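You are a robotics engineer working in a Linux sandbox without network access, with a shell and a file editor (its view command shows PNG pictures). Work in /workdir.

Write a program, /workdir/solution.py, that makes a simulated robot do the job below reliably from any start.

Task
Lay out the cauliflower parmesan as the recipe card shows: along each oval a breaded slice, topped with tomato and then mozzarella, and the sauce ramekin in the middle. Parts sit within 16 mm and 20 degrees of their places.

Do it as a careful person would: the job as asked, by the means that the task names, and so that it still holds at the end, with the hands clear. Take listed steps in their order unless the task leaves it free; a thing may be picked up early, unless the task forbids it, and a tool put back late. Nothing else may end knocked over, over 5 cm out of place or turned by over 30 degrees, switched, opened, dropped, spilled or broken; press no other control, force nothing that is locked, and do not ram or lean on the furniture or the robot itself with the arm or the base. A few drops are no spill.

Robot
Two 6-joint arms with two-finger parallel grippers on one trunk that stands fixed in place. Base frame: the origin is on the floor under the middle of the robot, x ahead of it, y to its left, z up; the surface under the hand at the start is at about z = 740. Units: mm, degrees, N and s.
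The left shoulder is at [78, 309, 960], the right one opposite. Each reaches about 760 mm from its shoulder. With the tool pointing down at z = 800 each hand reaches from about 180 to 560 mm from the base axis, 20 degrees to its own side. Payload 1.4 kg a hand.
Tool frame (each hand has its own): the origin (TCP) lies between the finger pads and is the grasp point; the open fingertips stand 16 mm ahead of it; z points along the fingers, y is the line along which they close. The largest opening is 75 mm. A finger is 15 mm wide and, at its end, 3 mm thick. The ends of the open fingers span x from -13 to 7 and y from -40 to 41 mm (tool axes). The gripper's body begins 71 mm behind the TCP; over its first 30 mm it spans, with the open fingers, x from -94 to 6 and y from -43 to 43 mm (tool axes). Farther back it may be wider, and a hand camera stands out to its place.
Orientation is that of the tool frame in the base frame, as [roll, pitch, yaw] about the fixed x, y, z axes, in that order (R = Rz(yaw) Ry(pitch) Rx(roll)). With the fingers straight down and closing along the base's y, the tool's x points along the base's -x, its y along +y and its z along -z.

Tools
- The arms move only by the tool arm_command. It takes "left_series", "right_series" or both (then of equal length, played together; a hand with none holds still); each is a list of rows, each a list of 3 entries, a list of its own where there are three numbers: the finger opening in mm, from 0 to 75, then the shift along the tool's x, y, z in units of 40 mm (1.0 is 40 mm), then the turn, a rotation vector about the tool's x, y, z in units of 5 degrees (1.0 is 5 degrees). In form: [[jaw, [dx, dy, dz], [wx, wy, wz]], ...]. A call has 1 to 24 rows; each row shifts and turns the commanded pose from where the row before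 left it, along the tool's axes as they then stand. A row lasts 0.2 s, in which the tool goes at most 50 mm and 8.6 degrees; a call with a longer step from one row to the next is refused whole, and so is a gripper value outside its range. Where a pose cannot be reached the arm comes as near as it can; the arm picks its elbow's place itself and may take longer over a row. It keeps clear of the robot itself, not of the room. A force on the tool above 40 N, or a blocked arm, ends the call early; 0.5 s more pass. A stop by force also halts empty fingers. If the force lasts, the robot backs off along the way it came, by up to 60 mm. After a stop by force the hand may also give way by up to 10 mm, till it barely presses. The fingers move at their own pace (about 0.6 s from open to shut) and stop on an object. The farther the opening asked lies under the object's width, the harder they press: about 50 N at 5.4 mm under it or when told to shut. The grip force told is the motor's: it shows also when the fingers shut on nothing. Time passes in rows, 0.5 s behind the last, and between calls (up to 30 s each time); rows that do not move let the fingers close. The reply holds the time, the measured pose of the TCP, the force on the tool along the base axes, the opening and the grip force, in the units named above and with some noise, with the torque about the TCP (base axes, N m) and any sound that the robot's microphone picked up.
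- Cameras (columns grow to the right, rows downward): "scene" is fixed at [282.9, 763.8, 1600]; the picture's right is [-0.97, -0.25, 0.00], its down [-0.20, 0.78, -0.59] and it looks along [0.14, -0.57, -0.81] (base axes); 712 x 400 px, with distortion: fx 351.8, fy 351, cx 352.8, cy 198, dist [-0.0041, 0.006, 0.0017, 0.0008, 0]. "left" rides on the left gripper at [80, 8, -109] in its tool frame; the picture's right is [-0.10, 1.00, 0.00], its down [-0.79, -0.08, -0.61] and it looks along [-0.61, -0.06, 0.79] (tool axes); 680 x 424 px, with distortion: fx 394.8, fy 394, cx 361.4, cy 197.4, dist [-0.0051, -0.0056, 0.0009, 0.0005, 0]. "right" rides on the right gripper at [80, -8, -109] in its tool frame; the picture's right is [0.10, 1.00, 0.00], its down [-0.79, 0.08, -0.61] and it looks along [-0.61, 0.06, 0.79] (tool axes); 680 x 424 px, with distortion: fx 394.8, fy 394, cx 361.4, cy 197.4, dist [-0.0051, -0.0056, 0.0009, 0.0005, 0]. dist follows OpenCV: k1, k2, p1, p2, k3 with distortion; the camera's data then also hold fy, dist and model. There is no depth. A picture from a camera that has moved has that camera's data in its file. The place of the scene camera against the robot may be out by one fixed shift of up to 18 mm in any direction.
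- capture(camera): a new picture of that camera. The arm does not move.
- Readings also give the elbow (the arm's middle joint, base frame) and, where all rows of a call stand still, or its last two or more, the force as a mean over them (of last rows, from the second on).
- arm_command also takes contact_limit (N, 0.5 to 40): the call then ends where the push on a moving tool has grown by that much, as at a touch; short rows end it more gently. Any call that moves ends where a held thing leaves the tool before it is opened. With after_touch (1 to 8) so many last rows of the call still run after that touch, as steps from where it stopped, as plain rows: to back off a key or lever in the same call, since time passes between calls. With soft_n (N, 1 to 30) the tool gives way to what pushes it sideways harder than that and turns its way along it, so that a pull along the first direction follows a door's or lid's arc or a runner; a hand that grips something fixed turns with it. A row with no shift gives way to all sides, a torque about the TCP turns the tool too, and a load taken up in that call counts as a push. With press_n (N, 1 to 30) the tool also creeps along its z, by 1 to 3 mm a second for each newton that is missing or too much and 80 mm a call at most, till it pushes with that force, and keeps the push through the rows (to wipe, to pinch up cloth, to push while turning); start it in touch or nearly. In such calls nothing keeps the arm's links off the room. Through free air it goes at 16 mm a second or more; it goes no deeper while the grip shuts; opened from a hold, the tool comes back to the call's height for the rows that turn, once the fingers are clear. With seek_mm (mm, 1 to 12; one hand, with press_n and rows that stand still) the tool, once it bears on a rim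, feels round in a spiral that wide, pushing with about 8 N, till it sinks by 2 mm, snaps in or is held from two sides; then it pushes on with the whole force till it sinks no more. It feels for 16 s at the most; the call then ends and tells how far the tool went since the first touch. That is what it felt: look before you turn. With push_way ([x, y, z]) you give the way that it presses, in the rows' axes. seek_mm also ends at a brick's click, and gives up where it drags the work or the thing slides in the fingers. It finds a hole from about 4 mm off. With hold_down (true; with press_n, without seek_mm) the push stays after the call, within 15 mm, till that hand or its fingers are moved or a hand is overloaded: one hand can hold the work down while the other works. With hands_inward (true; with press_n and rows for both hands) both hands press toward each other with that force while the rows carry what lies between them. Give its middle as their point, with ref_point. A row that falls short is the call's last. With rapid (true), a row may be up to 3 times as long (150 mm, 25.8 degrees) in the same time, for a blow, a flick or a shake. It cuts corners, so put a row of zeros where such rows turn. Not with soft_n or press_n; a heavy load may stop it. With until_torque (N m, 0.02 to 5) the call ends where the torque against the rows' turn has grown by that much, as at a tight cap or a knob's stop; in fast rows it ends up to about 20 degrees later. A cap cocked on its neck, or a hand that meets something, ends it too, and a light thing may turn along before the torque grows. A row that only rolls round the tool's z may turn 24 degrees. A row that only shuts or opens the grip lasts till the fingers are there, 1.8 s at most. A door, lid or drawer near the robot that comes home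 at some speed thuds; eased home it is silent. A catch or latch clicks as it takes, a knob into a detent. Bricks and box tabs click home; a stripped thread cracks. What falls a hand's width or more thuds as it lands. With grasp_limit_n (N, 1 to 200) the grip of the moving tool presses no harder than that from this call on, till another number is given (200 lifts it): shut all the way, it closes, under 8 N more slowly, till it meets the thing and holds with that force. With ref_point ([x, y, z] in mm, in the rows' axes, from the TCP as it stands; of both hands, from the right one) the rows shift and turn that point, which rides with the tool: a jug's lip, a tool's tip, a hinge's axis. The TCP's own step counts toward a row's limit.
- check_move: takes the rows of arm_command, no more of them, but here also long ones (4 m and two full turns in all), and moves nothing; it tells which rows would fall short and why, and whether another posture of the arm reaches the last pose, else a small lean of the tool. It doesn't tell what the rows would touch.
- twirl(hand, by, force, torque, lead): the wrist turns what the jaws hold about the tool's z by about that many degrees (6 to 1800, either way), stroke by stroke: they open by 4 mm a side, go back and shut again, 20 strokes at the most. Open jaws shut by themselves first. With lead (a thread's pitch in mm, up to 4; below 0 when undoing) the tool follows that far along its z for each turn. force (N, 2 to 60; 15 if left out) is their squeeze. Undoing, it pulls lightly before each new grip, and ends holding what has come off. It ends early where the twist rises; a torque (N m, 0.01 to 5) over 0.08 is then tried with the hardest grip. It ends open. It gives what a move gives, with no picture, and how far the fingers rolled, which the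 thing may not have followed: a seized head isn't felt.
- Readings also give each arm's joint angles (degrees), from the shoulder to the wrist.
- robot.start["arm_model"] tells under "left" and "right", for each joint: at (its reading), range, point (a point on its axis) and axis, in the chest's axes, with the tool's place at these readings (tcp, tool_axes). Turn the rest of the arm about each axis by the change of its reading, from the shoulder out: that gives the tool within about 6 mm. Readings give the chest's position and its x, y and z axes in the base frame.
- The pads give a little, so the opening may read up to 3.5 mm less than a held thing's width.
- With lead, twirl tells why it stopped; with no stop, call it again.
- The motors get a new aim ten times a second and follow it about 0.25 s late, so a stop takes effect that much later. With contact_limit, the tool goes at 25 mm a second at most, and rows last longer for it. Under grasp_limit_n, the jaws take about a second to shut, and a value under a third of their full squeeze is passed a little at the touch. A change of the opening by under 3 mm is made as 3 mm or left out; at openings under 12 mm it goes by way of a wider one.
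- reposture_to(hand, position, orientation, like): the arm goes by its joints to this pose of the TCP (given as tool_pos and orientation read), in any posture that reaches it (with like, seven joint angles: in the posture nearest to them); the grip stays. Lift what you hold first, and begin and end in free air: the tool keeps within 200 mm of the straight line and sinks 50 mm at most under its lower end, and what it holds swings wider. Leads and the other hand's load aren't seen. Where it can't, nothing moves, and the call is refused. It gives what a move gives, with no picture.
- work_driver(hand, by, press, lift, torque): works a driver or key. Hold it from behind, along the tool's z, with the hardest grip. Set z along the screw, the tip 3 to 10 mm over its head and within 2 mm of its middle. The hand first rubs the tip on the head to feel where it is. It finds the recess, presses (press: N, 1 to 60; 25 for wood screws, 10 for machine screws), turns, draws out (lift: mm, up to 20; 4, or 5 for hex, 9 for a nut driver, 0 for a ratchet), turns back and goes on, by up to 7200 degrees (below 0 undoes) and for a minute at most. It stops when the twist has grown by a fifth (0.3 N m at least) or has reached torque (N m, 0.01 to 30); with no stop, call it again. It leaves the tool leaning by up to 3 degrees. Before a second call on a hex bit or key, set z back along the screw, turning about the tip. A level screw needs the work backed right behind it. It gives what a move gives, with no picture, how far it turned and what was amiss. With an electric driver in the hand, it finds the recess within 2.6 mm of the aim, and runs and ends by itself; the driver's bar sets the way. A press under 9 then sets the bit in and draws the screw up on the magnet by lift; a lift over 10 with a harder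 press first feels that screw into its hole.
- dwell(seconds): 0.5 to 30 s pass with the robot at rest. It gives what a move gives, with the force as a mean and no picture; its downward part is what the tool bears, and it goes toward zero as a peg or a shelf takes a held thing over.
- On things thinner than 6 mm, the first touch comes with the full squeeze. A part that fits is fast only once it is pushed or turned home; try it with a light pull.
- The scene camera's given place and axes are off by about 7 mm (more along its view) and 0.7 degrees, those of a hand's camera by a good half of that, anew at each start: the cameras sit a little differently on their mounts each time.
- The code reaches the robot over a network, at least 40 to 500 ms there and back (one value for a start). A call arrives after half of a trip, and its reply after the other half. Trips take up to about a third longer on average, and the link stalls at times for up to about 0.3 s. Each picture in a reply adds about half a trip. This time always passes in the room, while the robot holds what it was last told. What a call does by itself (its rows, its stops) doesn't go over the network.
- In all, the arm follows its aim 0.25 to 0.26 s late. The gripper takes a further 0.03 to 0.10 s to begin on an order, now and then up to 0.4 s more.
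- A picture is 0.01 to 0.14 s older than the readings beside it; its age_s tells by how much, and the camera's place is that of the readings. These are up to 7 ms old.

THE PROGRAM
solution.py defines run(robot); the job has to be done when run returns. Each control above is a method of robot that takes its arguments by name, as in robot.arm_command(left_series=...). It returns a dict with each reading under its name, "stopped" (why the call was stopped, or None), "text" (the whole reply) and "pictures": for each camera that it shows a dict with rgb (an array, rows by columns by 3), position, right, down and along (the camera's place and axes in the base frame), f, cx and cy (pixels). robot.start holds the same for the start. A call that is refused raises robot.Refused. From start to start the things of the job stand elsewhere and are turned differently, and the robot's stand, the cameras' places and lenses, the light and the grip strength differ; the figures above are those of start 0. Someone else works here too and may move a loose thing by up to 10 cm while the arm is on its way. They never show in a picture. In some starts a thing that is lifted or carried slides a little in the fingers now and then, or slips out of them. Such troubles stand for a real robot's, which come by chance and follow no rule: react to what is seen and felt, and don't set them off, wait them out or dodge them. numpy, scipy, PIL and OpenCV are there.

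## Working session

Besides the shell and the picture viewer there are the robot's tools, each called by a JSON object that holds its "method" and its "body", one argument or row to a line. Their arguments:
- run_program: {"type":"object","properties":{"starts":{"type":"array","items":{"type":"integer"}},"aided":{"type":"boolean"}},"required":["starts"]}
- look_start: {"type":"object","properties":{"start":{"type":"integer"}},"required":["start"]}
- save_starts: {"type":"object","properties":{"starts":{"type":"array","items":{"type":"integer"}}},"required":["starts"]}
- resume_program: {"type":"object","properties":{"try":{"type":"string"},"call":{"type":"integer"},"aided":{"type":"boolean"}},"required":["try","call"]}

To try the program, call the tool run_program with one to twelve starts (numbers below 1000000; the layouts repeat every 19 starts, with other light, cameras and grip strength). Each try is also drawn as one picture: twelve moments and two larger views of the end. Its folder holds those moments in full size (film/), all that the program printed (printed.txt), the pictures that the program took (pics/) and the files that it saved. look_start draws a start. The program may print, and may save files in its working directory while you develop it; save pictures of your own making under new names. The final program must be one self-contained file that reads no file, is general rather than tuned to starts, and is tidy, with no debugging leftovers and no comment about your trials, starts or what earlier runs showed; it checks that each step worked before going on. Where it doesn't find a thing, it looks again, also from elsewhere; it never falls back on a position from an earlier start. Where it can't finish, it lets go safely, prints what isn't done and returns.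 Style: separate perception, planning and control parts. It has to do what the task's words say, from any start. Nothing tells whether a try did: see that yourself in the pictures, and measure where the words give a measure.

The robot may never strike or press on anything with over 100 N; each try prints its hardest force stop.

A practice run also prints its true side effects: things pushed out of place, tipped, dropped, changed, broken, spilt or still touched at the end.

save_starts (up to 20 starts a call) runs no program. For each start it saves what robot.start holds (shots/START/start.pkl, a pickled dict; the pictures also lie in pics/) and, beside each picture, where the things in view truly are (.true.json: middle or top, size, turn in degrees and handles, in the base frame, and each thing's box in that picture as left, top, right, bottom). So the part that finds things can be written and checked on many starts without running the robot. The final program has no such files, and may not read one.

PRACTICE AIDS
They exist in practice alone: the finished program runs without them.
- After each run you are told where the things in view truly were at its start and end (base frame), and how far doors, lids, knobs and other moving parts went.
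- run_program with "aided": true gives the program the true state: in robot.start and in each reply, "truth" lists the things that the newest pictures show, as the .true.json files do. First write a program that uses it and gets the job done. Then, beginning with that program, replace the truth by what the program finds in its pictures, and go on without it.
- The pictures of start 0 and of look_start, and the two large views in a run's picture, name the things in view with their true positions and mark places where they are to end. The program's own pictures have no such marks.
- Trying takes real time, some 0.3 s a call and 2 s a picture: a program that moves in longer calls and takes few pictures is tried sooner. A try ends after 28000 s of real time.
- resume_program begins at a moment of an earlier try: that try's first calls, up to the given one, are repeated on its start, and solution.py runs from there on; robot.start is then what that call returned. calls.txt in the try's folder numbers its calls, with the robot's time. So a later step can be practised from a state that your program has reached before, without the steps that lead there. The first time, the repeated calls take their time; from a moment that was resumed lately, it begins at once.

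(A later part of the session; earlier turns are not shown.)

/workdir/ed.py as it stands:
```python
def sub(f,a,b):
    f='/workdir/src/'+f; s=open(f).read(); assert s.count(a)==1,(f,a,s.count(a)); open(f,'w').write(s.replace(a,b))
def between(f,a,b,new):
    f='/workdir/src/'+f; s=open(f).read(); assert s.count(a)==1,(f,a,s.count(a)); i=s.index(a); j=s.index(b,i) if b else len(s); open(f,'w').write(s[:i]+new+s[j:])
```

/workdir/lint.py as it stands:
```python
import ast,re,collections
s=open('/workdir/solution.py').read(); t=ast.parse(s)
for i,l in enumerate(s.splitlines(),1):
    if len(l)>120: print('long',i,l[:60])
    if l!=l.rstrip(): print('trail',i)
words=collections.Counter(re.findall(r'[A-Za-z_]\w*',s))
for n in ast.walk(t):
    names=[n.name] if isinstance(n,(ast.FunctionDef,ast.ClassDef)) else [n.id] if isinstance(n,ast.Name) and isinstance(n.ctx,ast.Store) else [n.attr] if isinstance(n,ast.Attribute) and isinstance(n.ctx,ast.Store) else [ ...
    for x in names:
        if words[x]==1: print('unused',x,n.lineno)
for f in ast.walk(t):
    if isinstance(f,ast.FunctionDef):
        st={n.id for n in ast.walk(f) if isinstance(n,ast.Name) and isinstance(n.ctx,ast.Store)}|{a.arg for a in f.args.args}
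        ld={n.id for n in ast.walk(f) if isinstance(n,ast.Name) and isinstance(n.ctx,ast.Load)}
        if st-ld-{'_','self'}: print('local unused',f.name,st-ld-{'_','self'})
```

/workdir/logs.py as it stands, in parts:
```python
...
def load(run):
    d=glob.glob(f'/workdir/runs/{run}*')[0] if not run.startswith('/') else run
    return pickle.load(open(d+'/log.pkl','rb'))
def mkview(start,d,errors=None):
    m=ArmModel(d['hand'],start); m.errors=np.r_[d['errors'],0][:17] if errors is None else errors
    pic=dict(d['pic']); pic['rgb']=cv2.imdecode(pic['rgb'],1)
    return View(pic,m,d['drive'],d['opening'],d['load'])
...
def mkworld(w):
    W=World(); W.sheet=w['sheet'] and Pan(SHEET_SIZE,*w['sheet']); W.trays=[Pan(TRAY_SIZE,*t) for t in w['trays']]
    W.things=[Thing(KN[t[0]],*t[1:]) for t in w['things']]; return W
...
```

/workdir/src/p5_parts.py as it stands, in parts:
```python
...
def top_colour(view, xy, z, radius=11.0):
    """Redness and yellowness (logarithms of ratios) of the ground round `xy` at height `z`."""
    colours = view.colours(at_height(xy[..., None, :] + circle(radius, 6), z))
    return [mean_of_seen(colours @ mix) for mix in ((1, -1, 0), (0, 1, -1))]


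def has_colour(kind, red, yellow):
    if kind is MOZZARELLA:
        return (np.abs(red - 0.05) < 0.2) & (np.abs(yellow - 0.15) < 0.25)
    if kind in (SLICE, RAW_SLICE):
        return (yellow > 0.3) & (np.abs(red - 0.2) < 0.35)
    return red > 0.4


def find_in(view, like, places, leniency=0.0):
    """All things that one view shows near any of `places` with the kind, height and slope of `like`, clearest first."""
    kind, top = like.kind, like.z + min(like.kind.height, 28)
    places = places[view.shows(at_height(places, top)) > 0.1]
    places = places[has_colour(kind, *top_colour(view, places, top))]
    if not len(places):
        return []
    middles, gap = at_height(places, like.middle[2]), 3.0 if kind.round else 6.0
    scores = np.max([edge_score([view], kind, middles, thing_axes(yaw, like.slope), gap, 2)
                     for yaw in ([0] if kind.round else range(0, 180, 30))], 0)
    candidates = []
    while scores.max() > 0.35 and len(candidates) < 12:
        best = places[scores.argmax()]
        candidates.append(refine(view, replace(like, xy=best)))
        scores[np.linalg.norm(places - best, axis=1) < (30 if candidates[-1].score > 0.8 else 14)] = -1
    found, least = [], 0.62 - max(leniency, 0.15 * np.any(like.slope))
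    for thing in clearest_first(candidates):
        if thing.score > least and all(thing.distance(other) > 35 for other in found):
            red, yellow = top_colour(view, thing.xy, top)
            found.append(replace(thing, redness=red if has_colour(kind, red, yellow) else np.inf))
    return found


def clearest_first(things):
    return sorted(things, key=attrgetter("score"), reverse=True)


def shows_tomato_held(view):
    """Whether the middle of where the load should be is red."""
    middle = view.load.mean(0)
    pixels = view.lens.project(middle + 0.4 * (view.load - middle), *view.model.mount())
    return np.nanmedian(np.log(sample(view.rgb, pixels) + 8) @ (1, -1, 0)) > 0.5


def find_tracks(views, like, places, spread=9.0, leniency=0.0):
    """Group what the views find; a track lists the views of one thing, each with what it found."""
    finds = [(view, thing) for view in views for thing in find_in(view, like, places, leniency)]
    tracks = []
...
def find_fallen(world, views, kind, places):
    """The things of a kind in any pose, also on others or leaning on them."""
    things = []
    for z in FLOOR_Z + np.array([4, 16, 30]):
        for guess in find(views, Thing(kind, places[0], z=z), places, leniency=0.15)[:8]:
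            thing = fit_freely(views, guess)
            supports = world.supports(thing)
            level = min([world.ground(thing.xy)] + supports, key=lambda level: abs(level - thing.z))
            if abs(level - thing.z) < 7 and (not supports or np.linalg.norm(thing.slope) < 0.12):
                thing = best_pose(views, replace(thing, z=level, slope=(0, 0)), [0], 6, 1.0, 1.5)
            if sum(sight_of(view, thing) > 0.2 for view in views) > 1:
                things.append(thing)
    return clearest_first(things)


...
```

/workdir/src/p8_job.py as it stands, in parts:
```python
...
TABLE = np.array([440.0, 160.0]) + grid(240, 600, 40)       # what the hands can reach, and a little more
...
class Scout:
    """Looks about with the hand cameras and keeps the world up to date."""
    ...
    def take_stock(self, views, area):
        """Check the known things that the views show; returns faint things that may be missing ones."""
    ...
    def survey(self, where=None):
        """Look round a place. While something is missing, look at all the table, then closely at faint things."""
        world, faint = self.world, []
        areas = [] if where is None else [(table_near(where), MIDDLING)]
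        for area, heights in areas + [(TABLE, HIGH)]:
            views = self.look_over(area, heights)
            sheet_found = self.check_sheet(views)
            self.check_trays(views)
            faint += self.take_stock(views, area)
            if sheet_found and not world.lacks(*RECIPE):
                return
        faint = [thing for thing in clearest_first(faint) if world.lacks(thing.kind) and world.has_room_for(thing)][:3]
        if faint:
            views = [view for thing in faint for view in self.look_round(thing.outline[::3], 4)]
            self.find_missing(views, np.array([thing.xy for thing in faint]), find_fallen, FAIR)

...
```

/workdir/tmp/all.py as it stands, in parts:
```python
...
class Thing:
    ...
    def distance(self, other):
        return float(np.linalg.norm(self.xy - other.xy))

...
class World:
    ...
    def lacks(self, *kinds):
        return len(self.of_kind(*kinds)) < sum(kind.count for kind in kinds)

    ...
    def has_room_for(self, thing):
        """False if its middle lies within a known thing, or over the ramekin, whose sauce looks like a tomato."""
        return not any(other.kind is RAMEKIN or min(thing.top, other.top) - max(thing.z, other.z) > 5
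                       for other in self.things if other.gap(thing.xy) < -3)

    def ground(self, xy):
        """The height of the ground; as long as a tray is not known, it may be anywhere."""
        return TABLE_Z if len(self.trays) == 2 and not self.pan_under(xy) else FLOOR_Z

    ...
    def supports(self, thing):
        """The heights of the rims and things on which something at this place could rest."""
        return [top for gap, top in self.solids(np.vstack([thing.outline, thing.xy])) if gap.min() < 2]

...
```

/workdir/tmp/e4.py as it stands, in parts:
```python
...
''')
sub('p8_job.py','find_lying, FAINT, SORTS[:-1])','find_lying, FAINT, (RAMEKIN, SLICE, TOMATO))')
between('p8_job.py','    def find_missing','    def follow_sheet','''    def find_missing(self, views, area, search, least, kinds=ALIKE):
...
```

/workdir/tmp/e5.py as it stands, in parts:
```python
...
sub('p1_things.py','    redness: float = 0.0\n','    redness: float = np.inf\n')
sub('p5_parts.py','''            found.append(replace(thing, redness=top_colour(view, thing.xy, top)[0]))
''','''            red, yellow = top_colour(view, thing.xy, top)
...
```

```bash
cd /workdir && cat > tmp/e6.py <<'EOF'
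import sys; sys.path.insert(0,'/workdir')
from ed import *
sub('p5_parts.py','''            supports = world.supports(thing)
            level = min([world.ground(thing.xy)] + supports, key=lambda level: abs(level - thing.z))
            if abs(level - thing.z) < 7 and (not supports or np.linalg.norm(thing.slope) < 0.12):
''','''            ground, supports = world.ground(thing.xy), world.supports(thing)
            level = min([ground] + supports, key=lambda level: abs(level - thing.z))
            looks_level = abs(level - thing.z) < 7 and np.linalg.norm(thing.slope) < 0.12
            if looks_level or not supports or thing.z < ground - 3:
''')
between('p5_parts.py','    found, least = [], 0.62','def shows_tomato_held','''    found, least = [], 0.62 - max(leniency, 0.15 * np.any(like.slope))
    for thing in distinct(candidates):
        if thing.score > least:
            red, yellow = top_colour(view, thing.xy, top)
            found.append(replace(thing, redness=red if has_colour(kind, red, yellow) else np.inf))
    return found


def clearest_first(things):
    return sorted(things, key=attrgetter("score"), reverse=True)


def distinct(things):
    """Only the clearest of those on one spot, clearest first."""
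    kept = []
    for thing in clearest_first(things):
        if all(thing.distance(other) > 35 for other in kept):
            kept.append(thing)
    return kept


''')
sub('p8_job.py','''        faint = [thing for thing in clearest_first(faint) if world.lacks(thing.kind) and world.has_room_for(thing)][:3]
''','''        faint = distinct(thing for thing in faint if world.lacks(thing.kind) and world.has_room_for(thing))[:3]
''')
EOF
python tmp/e6.py; python t38.py | cut -c1-90; python - <<'EOF'
from logs import *
start,L=load('029_start43'); A=[l for l in L if l[0]=='view']
for lo,hi in ((129,175),(250,300),(345,400)):
    V=[l for l in A if lo<l[1]<=hi]; W=mkworld(V[0][2]['world']); views=[mkview(start,l[2]) for l in V]
    sc=Scout({},W); t0=time.time(); n=len(W.things); f=sc.take_stock(views,TABLE)
    print(len(V),[(t.xy.round(),round(t.score,2)) for t in W.things[n:]],[(t.kind.name[0],t.xy.round(),round(t.z),round(t.score,2)) for t in distinct(f)[:4]],round(time.time()-t0))
EOF
```

```text
018_start21 range(667, 682) truth foot [483. 220. 756.] 150 5 views
   lying []
   fallen [1. 0.] 757 26.0 -29.0 0.85
   fallen [2. 0.] 757 26.0 -28.0 0.85
   1.8s
018_start21 range(296, 317) truth foot [414. 222. 762.] 0 6 views
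   lying []
   fallen [ 1. -2.] 762 0.0 0.0 0.92
   fallen [ 1. -2.] 762 0.0 0.0 0.92
   fallen [ 1. -2.] 762 0.0 0.0 0.92
   1.9s
020_start44 range(196, 211) truth foot [443. 258. 756.] 19 4 views
   lying []
   4.4s
020_start46 range(318, 331) truth foot [501. 161. 754.] 23 4 views
   lying []
   fallen [1. 1.] 752 14.0 -6.0 0.81
   fallen [1. 1.] 752 14.0 -9.0 0.8
   fallen [1. 1.] 752 12.0 -8.0 0.8
   0.7s
020_start46 range(340, 359) truth foot [501. 161. 754.] 23 6 views
   lying []
   fallen [1. 1.] 753 17.0 -16.0 0.81
   fallen [1. 1.] 753 17.0 -17.0 0.8
   0.7s
020_start46 range(444, 455) truth foot [419. 119. 758.] 15 4 views
   lying []
   fallen [ 2. -1.] 754 8.0 -10.0 0.96
   fallen [ 0. -0.] 754 0.0 0.0 0.91
   fallen [ 0. -1.] 754 0.0 0.0 0.91
   fallen [ 0. -1.] 754 0.0 0.0 0.91
   6.0s
020_start46 range(526, 540) truth foot [466.  96. 750.] 34 5 views
   lying []
   fallen [1. 1.] 745 16.0 72.0 0.91
   fallen [0. 2.] 745 15.0 76.0 0.77
   fallen [-39. -27.] 757 8.0 -58.0 0.35
   fallen [128.  -6.] 796 5.0 -132.0 0.32
   8.8s
020_start46 range(526, 580) truth foot [466.  96. 750.] 34 20 views
   lying []
   fallen [1. 2.] 745 15.0 73.0 0.9
   fallen [1. 2.] 745 15.0 71.0 0.88
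   fallen [32. 46.] 744 0.0 0.0 0.21
   15.4s
020_start46 range(648, 670) truth foot [467.  95. 750.] 33 7 views
   lying []
   fallen [1. 3.] 746 12.0 84.0 0.88
   fallen [29. 48.] 744 0.0 0.0 0.3
   fallen [ 41. -13.] 744 24.0 -95.0 0.22
   fallen [ 42. -14.] 744 23.0 -92.0 0.2
   10.2s
020_start44 range(186, 200) truth foot [443. 258. 756.] 19 3 views
   lying []
   fallen [-3.  1.] 755 15.0 -137.0 0.59
   fallen [-3.  1.] 755 15.0 -139.0 0.59
   fallen [-3.  1.] 755 15.0 -139.0 0.59
   fallen [-3. -1.] 762 16.0 137.0 0.46
   5.7s
020_start45 range(480, 502) truth foot [501. 162. 744.] 0 6 views
   lying []
   fallen [ 1. -1.] 744 0.0 0.0 0.82
   fallen [ 1. -2.] 744 0.0 0.0 0.82
   fallen [ 1. -2.] 744 0.0 0.0 0.81
   2.4s
17 [] [('m', array([344., 360.]), 787, np.float64(0.52)), ('m', array([ 503., -194.]), 744, 0.51), ('m', array([288., 387.]), 744, 0.49), ('m', array([374., 388.]), 744, np.float64(0.39))] 50
15 [(array([420., 525.]), 0.87)] [('m', array([ 503., -194.]), 744, 0.47), ('m', array([ 699., -271.]), 740, 0.26), ('m', array([ 677., -159.]), 740, 0.22), ('m', array([497., 117.]), 744, 0.14)] 47
19 [] [('m', array([ 503., -194.]), 744, 0.5), ('m', array([290., 386.]), 744, 0.43), ('m', array([571., 509.]), 751, np.float64(0.3)), ('m', array([611., 574.]), 752, np.float64(0.24))] 54
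```

```bash
cd /workdir && python build.py && python lint.py; wc -l solution.py; cat build.py; ls runs | tail -20
```

```text
1976 lines
1976 solution.py
import glob,sys
src=''.join(open(f).read() for f in sorted(glob.glob('/workdir/src/p*.py')))
for a in sys.argv[1:]: src+='\n'+open('/workdir/src/'+a+'.py').read()
open('/workdir/solution.py','w').write(src); compile(src,'s','exec'); print(len(src.splitlines()),'lines')
025_start55
025_start62
025_start64
025_start66
026_start53
026_start55
026_start56
026_start62
026_start64
026_start66
027_start58
028_start56
028_start58
028_start62
029_start38
029_start39
029_start40
029_start41
029_start42
029_start43
```

```bash
cd /workdir && sed -n 1,520p solution.py
```

```text
"""Lay out the cauliflower parmesan as the recipe card shows.

The card's order is kept: four breaded slices, four tomato slices, four mozzarella
slices, then the ramekin. The arms' readings are some degrees off, so each arm first
calibrates itself on the pattern that is printed on the baking sheet. Every part is
looked at just before it is gripped, and again after it is let go; its place is looked
at just before it is set down. After any surprise the table is surveyed anew.

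Sections: the things, kinematics, perception, planning, control, the job.
Units: mm, degrees, N, in the robot's base frame.
"""
import itertools
from dataclasses import dataclass, replace
from operator import attrgetter

import cv2
import numpy as np
from scipy.optimize import least_squares, linear_sum_assignment
from scipy.spatial.transform import Rotation

CHANCE = np.random.default_rng(0)


class Surprise(Exception):
    """Something is not as it was thought to be; `where` is the place to look at."""

    def __init__(self, message, where=None):
        super().__init__(message)
        self.where = where


class Failure(Exception):
    """The job cannot go on."""


# ======================================================================================
# The things
# ======================================================================================

TABLE_Z = 740.0
FLOOR_Z = 744.0     # inside the trays and the sheet
RIM_Z, RIM_WIDTH = 754.0, 9.0
SHEET_SIZE, TRAY_SIZE = (304.0, 224.0), (330.0, 240.0)
OVAL_CENTRES = np.array([(88.0, 50.0), (88.0, -50.0), (-88.0, 50.0), (-88.0, -50.0)])
OVAL_AXES, CIRCLE_RADIUS = (49.05, 35.1), 31.1


def circle(radius, count=40):
    angles = np.arange(count) * 2 * np.pi / count
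    return radius * np.column_stack([np.cos(angles), np.sin(angles)])


def grid(half_x, half_y, step):
    """Offsets on a centred grid."""
    xs, ys = (np.arange(-(half // step), half // step + 0.5) * step for half in (half_x, half_y))
    return np.array(np.meshgrid(xs, ys)).reshape(2, -1).T


@dataclass(eq=False)
class Pan:
    """The baking sheet or a tray."""
    size: tuple
    xy: np.ndarray
    yaw: float

    def place(self, local):
        return self.xy + turned(local, self.yaw)

    def local(self, xy):
        return turned(xy - self.xy, -self.yaw)

    def depth(self, xy):
        """How far points lie inside the outer edge."""
        return (np.array(self.size) / 2 - np.abs(self.local(xy))).min(-1)

    def area(self, step):
        return self.place(grid(self.size[0] / 2, self.size[1] / 2, step))


@dataclass(frozen=True)
class Cue:
    """How a thing is told from its ground."""
    channel: tuple              # mix of log red, green and blue in which it is the brighter
    contrast: float             # a clear edge in that channel
    shows_side: bool = True     # its side wall looks like its top


@dataclass(frozen=True, eq=False)
class Kind:
    """A kind of thing: an upright prism, how it looks, and how it is gripped."""
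    name: str
    count: int
    outline: np.ndarray         # counter-clockwise, about its middle
    height: float
    cues: tuple
    round: bool = True
    plain: bool = False         # its top is of one even shade
    width: float = 0.0          # between the fingers
    grip_force: float = 6.0     # soft food keeps a dent from 7 N on
    squash: float = 0.0         # how far it may be squeezed, if it is soft
    tip_height: float = 1.5     # of the fingertips over its foot
    heft: float = 1.0           # its weight against that of a slice


# A slice of cauliflower narrows toward its stem, at -x.
SLICE_OUTLINE = np.array([
    (43.5, -1), (43.5, 7.5), (41.5, 15.5), (37.5, 21.5), (31, 23.5), (24, 24), (16.5, 25.5), (9, 27), (1.5, 26),
    (-6, 23.5), (-14, 21), (-21.5, 19), (-29, 16), (-35, 13.5), (-40, 9), (-42.5, 2), (-43.5, -4.5),
    (-41.5, -11), (-37, -15.5), (-29.5, -18), (-21.5, -19.5), (-13.5, -21), (-5.5, -22.5), (2.5, -23.5),
    (10.5, -25), (18.5, -27), (26, -25.5), (32, -22), (38, -17), (41.5, -9.5)])

SLICE = Kind("breaded slice", 4, SLICE_OUTLINE, 18, (Cue((0.6, 0.4, -1), 0.25),),
             round=False, width=55, grip_force=16, tip_height=3)
RAW_SLICE = replace(SLICE, name="bare cauliflower slice", count=1)
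TOMATO = Kind("tomato slice", 4, circle(25.1), 11, (Cue((1, -1, 0), 0.3),), width=50.5, squash=2.5, heft=0.4)
MOZZARELLA = Kind("mozzarella slice", 4, circle(20.1), 11, (Cue((0, 0.7, 0.3), 0.08, False), Cue((0.5, 0.5, -1), 0.04)),
                  plain=True, width=41, heft=0.3)
RAMEKIN = Kind("sauce ramekin", 1, circle(28), 36, (Cue((-1.3, 1, 0), 0.15),),
               width=56, grip_force=20, tip_height=13, heft=2)
LAYERS = (SLICE, TOMATO, MOZZARELLA)
RECIPE = LAYERS + (RAMEKIN,)

# The kinds to search for, the faintest last, each with all that look like it.
ALIKE = {RAMEKIN: (RAMEKIN,), SLICE: (SLICE, RAW_SLICE), TOMATO: (TOMATO,), MOZZARELLA: (MOZZARELLA,)}


@dataclass(eq=False)
class Thing:
    """A thing where it lies, or the place where one belongs."""
    kind: Kind
    xy: np.ndarray
    yaw: float = 0.0
    z: float = FLOOR_Z      # of its foot
    slope: tuple = (0, 0)   # of its faces along x and y, if it leans on something
    score: float = 1.0      # how clearly it was seen
    redness: float = np.inf
    tries: int = 0          # how often it has been set on its place

    @property
    def middle(self):
        return at_height(self.xy, self.z + self.kind.height / 2)

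    @property
    def top(self):
        return self.z + self.kind.height

    @property
    def outline(self):
        return self.xy + turned(self.kind.outline, self.yaw)

    @property
    def body(self):
        return np.vstack([at_height(self.outline[::3], z) for z in (self.z, self.top)])

    def distance(self, other):
        return float(np.linalg.norm(self.xy - other.xy))

    def lies_at(self, other):
        self.xy, self.yaw, self.z, self.slope = other.xy, other.yaw, other.z, other.slope

    def gap(self, xy):
        """About how far points lie outside its outline, seen from above."""
        offsets, outline = xy - self.xy, self.outline - self.xy
        reach = np.linalg.norm(outline, axis=1)
        reach = reach[0] if self.kind.round else np.interp(bearing(offsets), bearing(outline), reach, period=360)
        return np.hypot(offsets[..., 0], offsets[..., 1]) - reach - 1


class World:
    """What is known of the table."""

    def __init__(self):
        self.sheet, self.trays, self.things = None, [], []
        self.grips_tried = []

    @property
    def pans(self):
        return self.trays + ([self.sheet] if self.sheet else [])

    def of_kind(self, *kinds):
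        return [thing for thing in self.things if thing.kind in kinds]

    def lacks(self, *kinds):
        return len(self.of_kind(*kinds)) < sum(kind.count for kind in kinds)

    def adopt(self, things, least):
        """Take those for real that are missing, fit in and score over `least`; returns the fainter ones."""
        faint = []
        for thing in things:
            if self.lacks(*ALIKE[thing.kind]) and self.has_room_for(thing):
                (self.things if thing.score > least else faint).append(thing)
        self.tell_slices_apart()
        return faint

    def tell_slices_apart(self):
        """The one that is not breaded is the palest."""
        slices = sorted(self.of_kind(SLICE, RAW_SLICE), key=attrgetter("redness"))
        for thing in slices:
            stands_out = len(slices) > SLICE.count or thing.redness < slices[len(slices) // 2].redness - 0.09
            thing.kind = RAW_SLICE if thing is slices[0] and stands_out else SLICE

    def has_room_for(self, thing):
        """False if its middle lies within a known thing, or over the ramekin, whose sauce looks like a tomato."""
        return not any(other.kind is RAMEKIN or min(thing.top, other.top) - max(thing.z, other.z) > 5
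                       for other in self.things if other.gap(thing.xy) < -3)

    def ground(self, xy):
        """The height of the ground; as long as a tray is not known, it may be anywhere."""
        return TABLE_Z if len(self.trays) == 2 and not self.pan_under(xy) else FLOOR_Z

    def above(self, thing):
        """The things that lie on it. Of two that overlap on one level, the later leans on the earlier."""
        later = self.things[self.things.index(thing) + 1:]
        return [other for other in self.things
                if other.z > thing.z + (-5 if other in later else 5) and thing.gap(other.outline).min() < -3]

    def under(self, place):
        """The thing that a place lies on, if any."""
        return next((other for other in self.things
                     if abs(other.top - place.z) < 3 and other.gap(place.xy) < 0), None)

    def pan_under(self, xy):
        return next((pan for pan in self.pans if pan.depth(xy) > 0), None)

    def things_after(self, pan, moved):
        """Copies of the things as they lie when a pan takes another pose and its load goes along."""
        return [replace(thing, xy=moved.place(pan.local(thing.xy)), yaw=thing.yaw + moved.yaw - pan.yaw)
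                if pan.depth(thing.xy) > 0 else thing for thing in self.things]

    def move(self, pan, moved):
        for thing, after in zip(self.things, self.things_after(pan, moved)):
            thing.lies_at(after)
        pan.xy, pan.yaw = moved.xy, moved.yaw

    def solids(self, xy, ignore=None):
        """For each rim and thing: how far points are from it, seen from above, and the height of its top."""
        for pan in self.pans:
            yield np.abs(pan.depth(xy) - RIM_WIDTH / 2) - RIM_WIDTH / 2, RIM_Z
        for thing in self.things:
            if thing is not ignore:
                yield thing.gap(xy), thing.top

    def supports(self, thing):
        """The heights of the rims and things on which something at this place could rest."""
        return [top for gap, top in self.solids(np.vstack([thing.outline, thing.xy])) if gap.min() < 2]

    def clearance(self, points, level, ignore):
        """How far points are from the rims and things that stand higher than `level`."""
        least = np.inf
        for gap, top in self.solids(points[..., :2], ignore):
            least = np.minimum(least, np.where(top > level + 1, np.maximum(gap, points[..., 2] - top), np.inf))
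        return least

    def leeway(self, points):
        """How far points are from the card, which leans back behind the pans."""
        ys = np.arange(-900.0, 901.0, 20.0)
        known = np.vstack([pan.area(8.0) for pan in self.pans] + [np.zeros((1, 2))])
        far_edge = np.where(np.abs(known[:, 1] - ys[:, None]) < 40, known[:, 0], 0).max(1)
        limit = np.interp(points[..., 1], ys, np.maximum(far_edge + 5, 430)) + 0.35 * (points[..., 2] - TABLE_Z)
        return limit - points[..., 0]


# ======================================================================================
# Kinematics
# ======================================================================================
# Joint angles are kept in one convention for both arms: base turn, shoulder, elbow,
# wrist pitch, wrist swing, roll. All functions here work on stacks of poses.

SIDES = {"left": 1, "right": -1}
POINTING_DOWN = np.diag([-1.0, 1.0, -1.0])
SHOULDER_OUT, UPPER_ARM, FOREARM, WRIST_DROP = 20.0, 264.0, (245.0, 60.0), 74.0
WRIST_TO_TCP = np.array([44.0, 0.0, 166.3])
ELBOW = 2
JOINT_LOW = np.array([-100.0, -80.0, 26.0, -86.0, -86.0, -116.0])
JOINT_HIGH = np.array([100.0, 116.0, 173.0, 86.0, 86.0, 116.0])


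def turn(axis, degrees):
    """Rotation matrices about base axis 0, 1 or 2."""
    angle = np.radians(degrees)
    i, j = (axis + 1) % 3, (axis + 2) % 3
    matrix = np.zeros(np.shape(angle) + (3, 3))
    matrix[..., axis, axis] = 1
    matrix[..., i, i] = matrix[..., j, j] = np.cos(angle)
    matrix[..., j, i] = np.sin(angle)
    matrix[..., i, j] = -np.sin(angle)
    return matrix


def from_vector(degrees):
    return Rotation.from_rotvec(np.radians(degrees)).as_matrix()


def to_vector(matrix):
    return np.degrees(Rotation.from_matrix(matrix).as_rotvec())


def transposed(matrix):
    return np.swapaxes(matrix, -1, -2)


def apply(matrix, vector):
    return np.einsum("...ij,...j->...i", matrix, vector)


def wrap(degrees, period=360.0):
    return (degrees + period / 2) % period - period / 2


def heading(degrees):
    """Level unit vectors."""
    return turn(2, degrees)[..., :2, 0]


def turned(xy, degrees):
    return xy @ turn(2, degrees)[:2, :2].T


def at_height(xy, z):
    xy = np.asarray(xy, float)
    return np.concatenate([xy, np.broadcast_to(z, xy.shape[:-1])[..., None]], -1)


def bearing(xy):
    return np.degrees(np.arctan2(xy[..., 1], xy[..., 0]))


def thing_axes(yaw, slope):
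    return from_vector(np.degrees(at_height(turned(np.asarray(slope), -90), 0.0))) @ turn(2, yaw)


def hand_axes(yaw, lean):
    """Tool axes with a level closing line and the fingers leaning toward the heading `yaw`."""
    return turn(2, yaw) @ turn(1, -np.asarray(lean, float)) @ POINTING_DOWN


def hand_pose(point, yaw, lean):
    """A pose of the hand is x, y and z of the TCP, yaw and lean."""
    return np.stack(np.broadcast_arrays(*np.moveaxis(point, -1, 0), yaw, lean), -1)


def frame(pose):
    return pose[..., :3], hand_axes(pose[..., 3], pose[..., 4])


def nearest_pose(point, axes):
    yaw = bearing(axes[:2, 1]) - 90
    return hand_pose(point, yaw, np.degrees(np.arctan2(axes[:2, 2] @ heading(yaw), -axes[2, 2])))


def at_least(pose, z):
    return np.maximum(pose, [-np.inf, -np.inf, z, -np.inf, -np.inf])


def carried(points, pose):
    """Where points of the tool frame are at these poses."""
    point, axes = frame(pose)
    return point[..., None, :] + points @ transposed(axes)


def from_hand(points, pose):
    """Where points lie in the tool frame at these poses."""
    point, axes = frame(pose)
    return (points - point[..., None, :]) @ axes


def arm_base(side):
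    return np.array([60.0, 300.0 * side, 960.0])


def forward(joints, side):
    q = np.moveaxis(joints, -1, 0)
    axes = turn(2, q[0])
    point = arm_base(side) + axes @ [SHOULDER_OUT, 0, 0]
    for angle, link in ((q[1], [0, 0, UPPER_ARM]), (q[2] - 90, [FOREARM[0], 0, FOREARM[1]]),
                        (q[3] - 90, [0, 0, -WRIST_DROP])):
        axes = axes @ turn(1, angle)
        point = point + axes @ link
    axes = axes @ turn(0, q[4]) @ turn(2, q[5]) @ POINTING_DOWN
    return point + axes @ WRIST_TO_TCP, axes


def inverse(point, axes, side):
    """Joint angles of a tool pose; where it is too far, those of the stretched arm."""
    wrist = point - axes @ WRIST_TO_TCP - arm_base(side)
    base = bearing(wrist)
    rest = turn(2, -base) @ axes @ POINTING_DOWN
    pitch = np.arctan2(rest[..., 0, 2], rest[..., 2, 2])
    out = np.hypot(wrist[..., 0], wrist[..., 1]) - SHOULDER_OUT + WRIST_DROP * np.sin(pitch)
    up = wrist[..., 2] + WRIST_DROP * np.cos(pitch)
    forearm = np.hypot(*FOREARM)
    cosine = (out ** 2 + up ** 2 - UPPER_ARM ** 2 - forearm ** 2) / (2 * UPPER_ARM * forearm)
    bend = np.arccos(np.clip(cosine, -1, 1))
    shoulder = np.arctan2(out, up) - np.arctan2(forearm * np.sin(bend), UPPER_ARM + forearm * np.cos(bend))
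    elbow = bend + np.arctan2(FOREARM[1], FOREARM[0])
    others = [shoulder, elbow, pitch + np.pi - shoulder - elbow,
              np.arcsin(np.clip(-rest[..., 1, 2], -1, 1)), np.arctan2(rest[..., 1, 0], rest[..., 1, 1])]
    return np.stack([base] + [np.degrees(angle) for angle in others], -1)


def joint_room(joints):
    """Degrees left to the nearest joint limit; below zero where out of reach."""
    return np.minimum(joints - JOINT_LOW, JOINT_HIGH - joints).min(-1)


def body_room(points):
    """How far points are from the robot's mast, its shoulder plate and the posts that the arms stand on."""
    x, y, z = points[..., 0], np.abs(points[..., 1]), points[..., 2]
    mast = np.hypot(x, y) - 110
    plate = np.max([x - 195, y - 470, z - 878, 815 - z], 0)
    post = np.maximum(np.hypot(x - 60, y - 300) - 98, z - 1050)
    return np.min([mast, plate, post], 0)


def levers(joints):
    """How strongly a weight in the hand bears on shoulder, elbow, wrist pitch and wrist swing."""
    q = np.moveaxis(np.radians(joints), -1, 0)
    forearm = np.sin(q[1] + q[2] - 0.24)
    return np.stack([np.sin(q[1]) + 0.6 * forearm, forearm, 0.6 * np.sin(q[1] + q[2] + q[3]), -0.4 * np.sin(q[4])], -1)


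def read_pose(reply, hand):
    axes = Rotation.from_euler("xyz", reply[hand + "_orientation"], degrees=True).as_matrix()
    return np.array(reply[hand + "_tool_pos"], float), axes


def read_camera(picture):
    axes = np.column_stack([picture["right"], picture["down"], picture["along"]])
    return np.array(picture["position"], float), Rotation.from_matrix(axes).as_matrix()


class ArmModel:
    """Where the tool and its camera truly are, given the motors' angles.

    The errors are six joint offsets, the shift and turn of the camera on its mount, how
    much four joints yield to the weight of the hand, and how the arm's base is pitched.
    """

    USUAL = np.array([0.0] * 12 + [0.38, 0.19, 1.8, 0.8, -0.75])
    SPREAD = np.array([1, 0.6, 0.6, 2, 2, 2.5, 4, 4, 4, 0.35, 0.35, 0.35, 0.2, 0.2, 0.3, 0.2, 0.15])
    BACKLASH = np.array([0.16, 0.06, 0.0, 0.08, 0.13, 0.1])

    def __init__(self, hand, start):
        self.hand, self.side = hand, SIDES[hand]
        self.errors = self.USUAL.copy()
        tool, tool_axes = read_pose(start, hand)
        camera, camera_axes = read_camera(start["pictures"][hand])
        self.given_mount = tool_axes.T @ (camera - tool), tool_axes.T @ camera_axes

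    def mount(self, errors=None):
        """The camera's place and axes in the tool frame."""
        errors = self.errors if errors is None else errors
        return self.given_mount[0] + errors[6:9], from_vector(errors[9:12]) @ self.given_mount[1]

    def joints_at(self, picture):
        camera, camera_axes = read_camera(picture)
        axes = camera_axes @ self.given_mount[1].T
        return inverse(camera - axes @ self.given_mount[0], axes, self.side)

    @staticmethod
    def _deviation(joints, errors):
        deviation = np.zeros_like(joints) + errors[:6]
        deviation[..., 1:5] += levers(joints) * errors[12:16]
        return deviation

    def _pitched(self, point, axes, degrees):
        base, pitch = arm_base(self.side), turn(1, degrees)
        return base + (point - base) @ pitch.T, pitch @ axes

    def tool(self, joints, drive=0.0, errors=None):
        """`drive` is the way, from -1 to 1, in which each joint has last been turned."""
        errors = self.errors if errors is None else errors
        point, axes = forward(joints + self._deviation(joints, errors) - self.BACKLASH * drive, self.side)
        return self._pitched(point, axes, errors[16])

    def camera(self, joints, drive=0.0, errors=None):
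        point, axes = self.tool(joints, drive, errors)
        shift, mount_axes = self.mount(errors)
        return point + axes @ shift, axes @ mount_axes

    def joints_for(self, point, axes):
        """The motors' angles that truly bring the tool to this pose."""
        true = inverse(*self._pitched(point, axes, -self.errors[16]), self.side)
        return true - self._deviation(true - self.errors[:6], self.errors)

    def shifted(self, joints, way):
        """The motors' angles that shift the TCP a short way; only base, shoulder and wrist pitch turn."""
        free, goal = np.eye(6)[[0, 1, 3]], self.tool(joints)[0] + way
        for _ in range(4):
            here = self.tool(joints)[0]
            slopes = self.tool(joints + free)[0] - here
            joints = joints + np.linalg.solve(slopes @ slopes.T + 0.1 * np.eye(3), slopes @ (goal - here)) @ free
        return joints


# ======================================================================================
# Perception: pictures
# ======================================================================================

# The edge that a finger shows to its camera, as (x, outward from the opening, z) in the tool frame.
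FINGER_EDGE = np.array([(6.5, 16.9, -35), (6.5, 8.1, -15), (6.5, 5.4, -3), (5.7, 2.85, 16),
                        (5.7, 0.2, 16), (-5.5, 0, 16), (-23, 0.1, -5), (-38, 1.5, -20)])
FINGER_ROOT = np.array([(-60, 2, -40), (-20, 2, -75), (6.5, 27, -75), (6.5, 25, -50)])
PALM = np.array([(8, -62, -62), (8, 62, -62), (8, 62, -100), (8, -62, -100)])


def on_finger(points, opening, sign):
    return points * [1, sign, 1] + [0, sign * opening / 2, 0]


def sample(image, pixels):
    """Bilinear look-up at any array of (column, row); NaN outside the picture."""
    count = pixels.size // 2
    block = np.resize(pixels.astype(np.float32), (count // 256 + 1, 256, 2))
    values = cv2.remap(np.asarray(image, np.float32), block, None, cv2.INTER_LINEAR, borderValue=[np.nan] * 4)
    return values.reshape(-1, *image.shape[2:])[:count].reshape(pixels.shape[:-1] + image.shape[2:]).astype(float)


class Lens:
    def __init__(self, picture):
```

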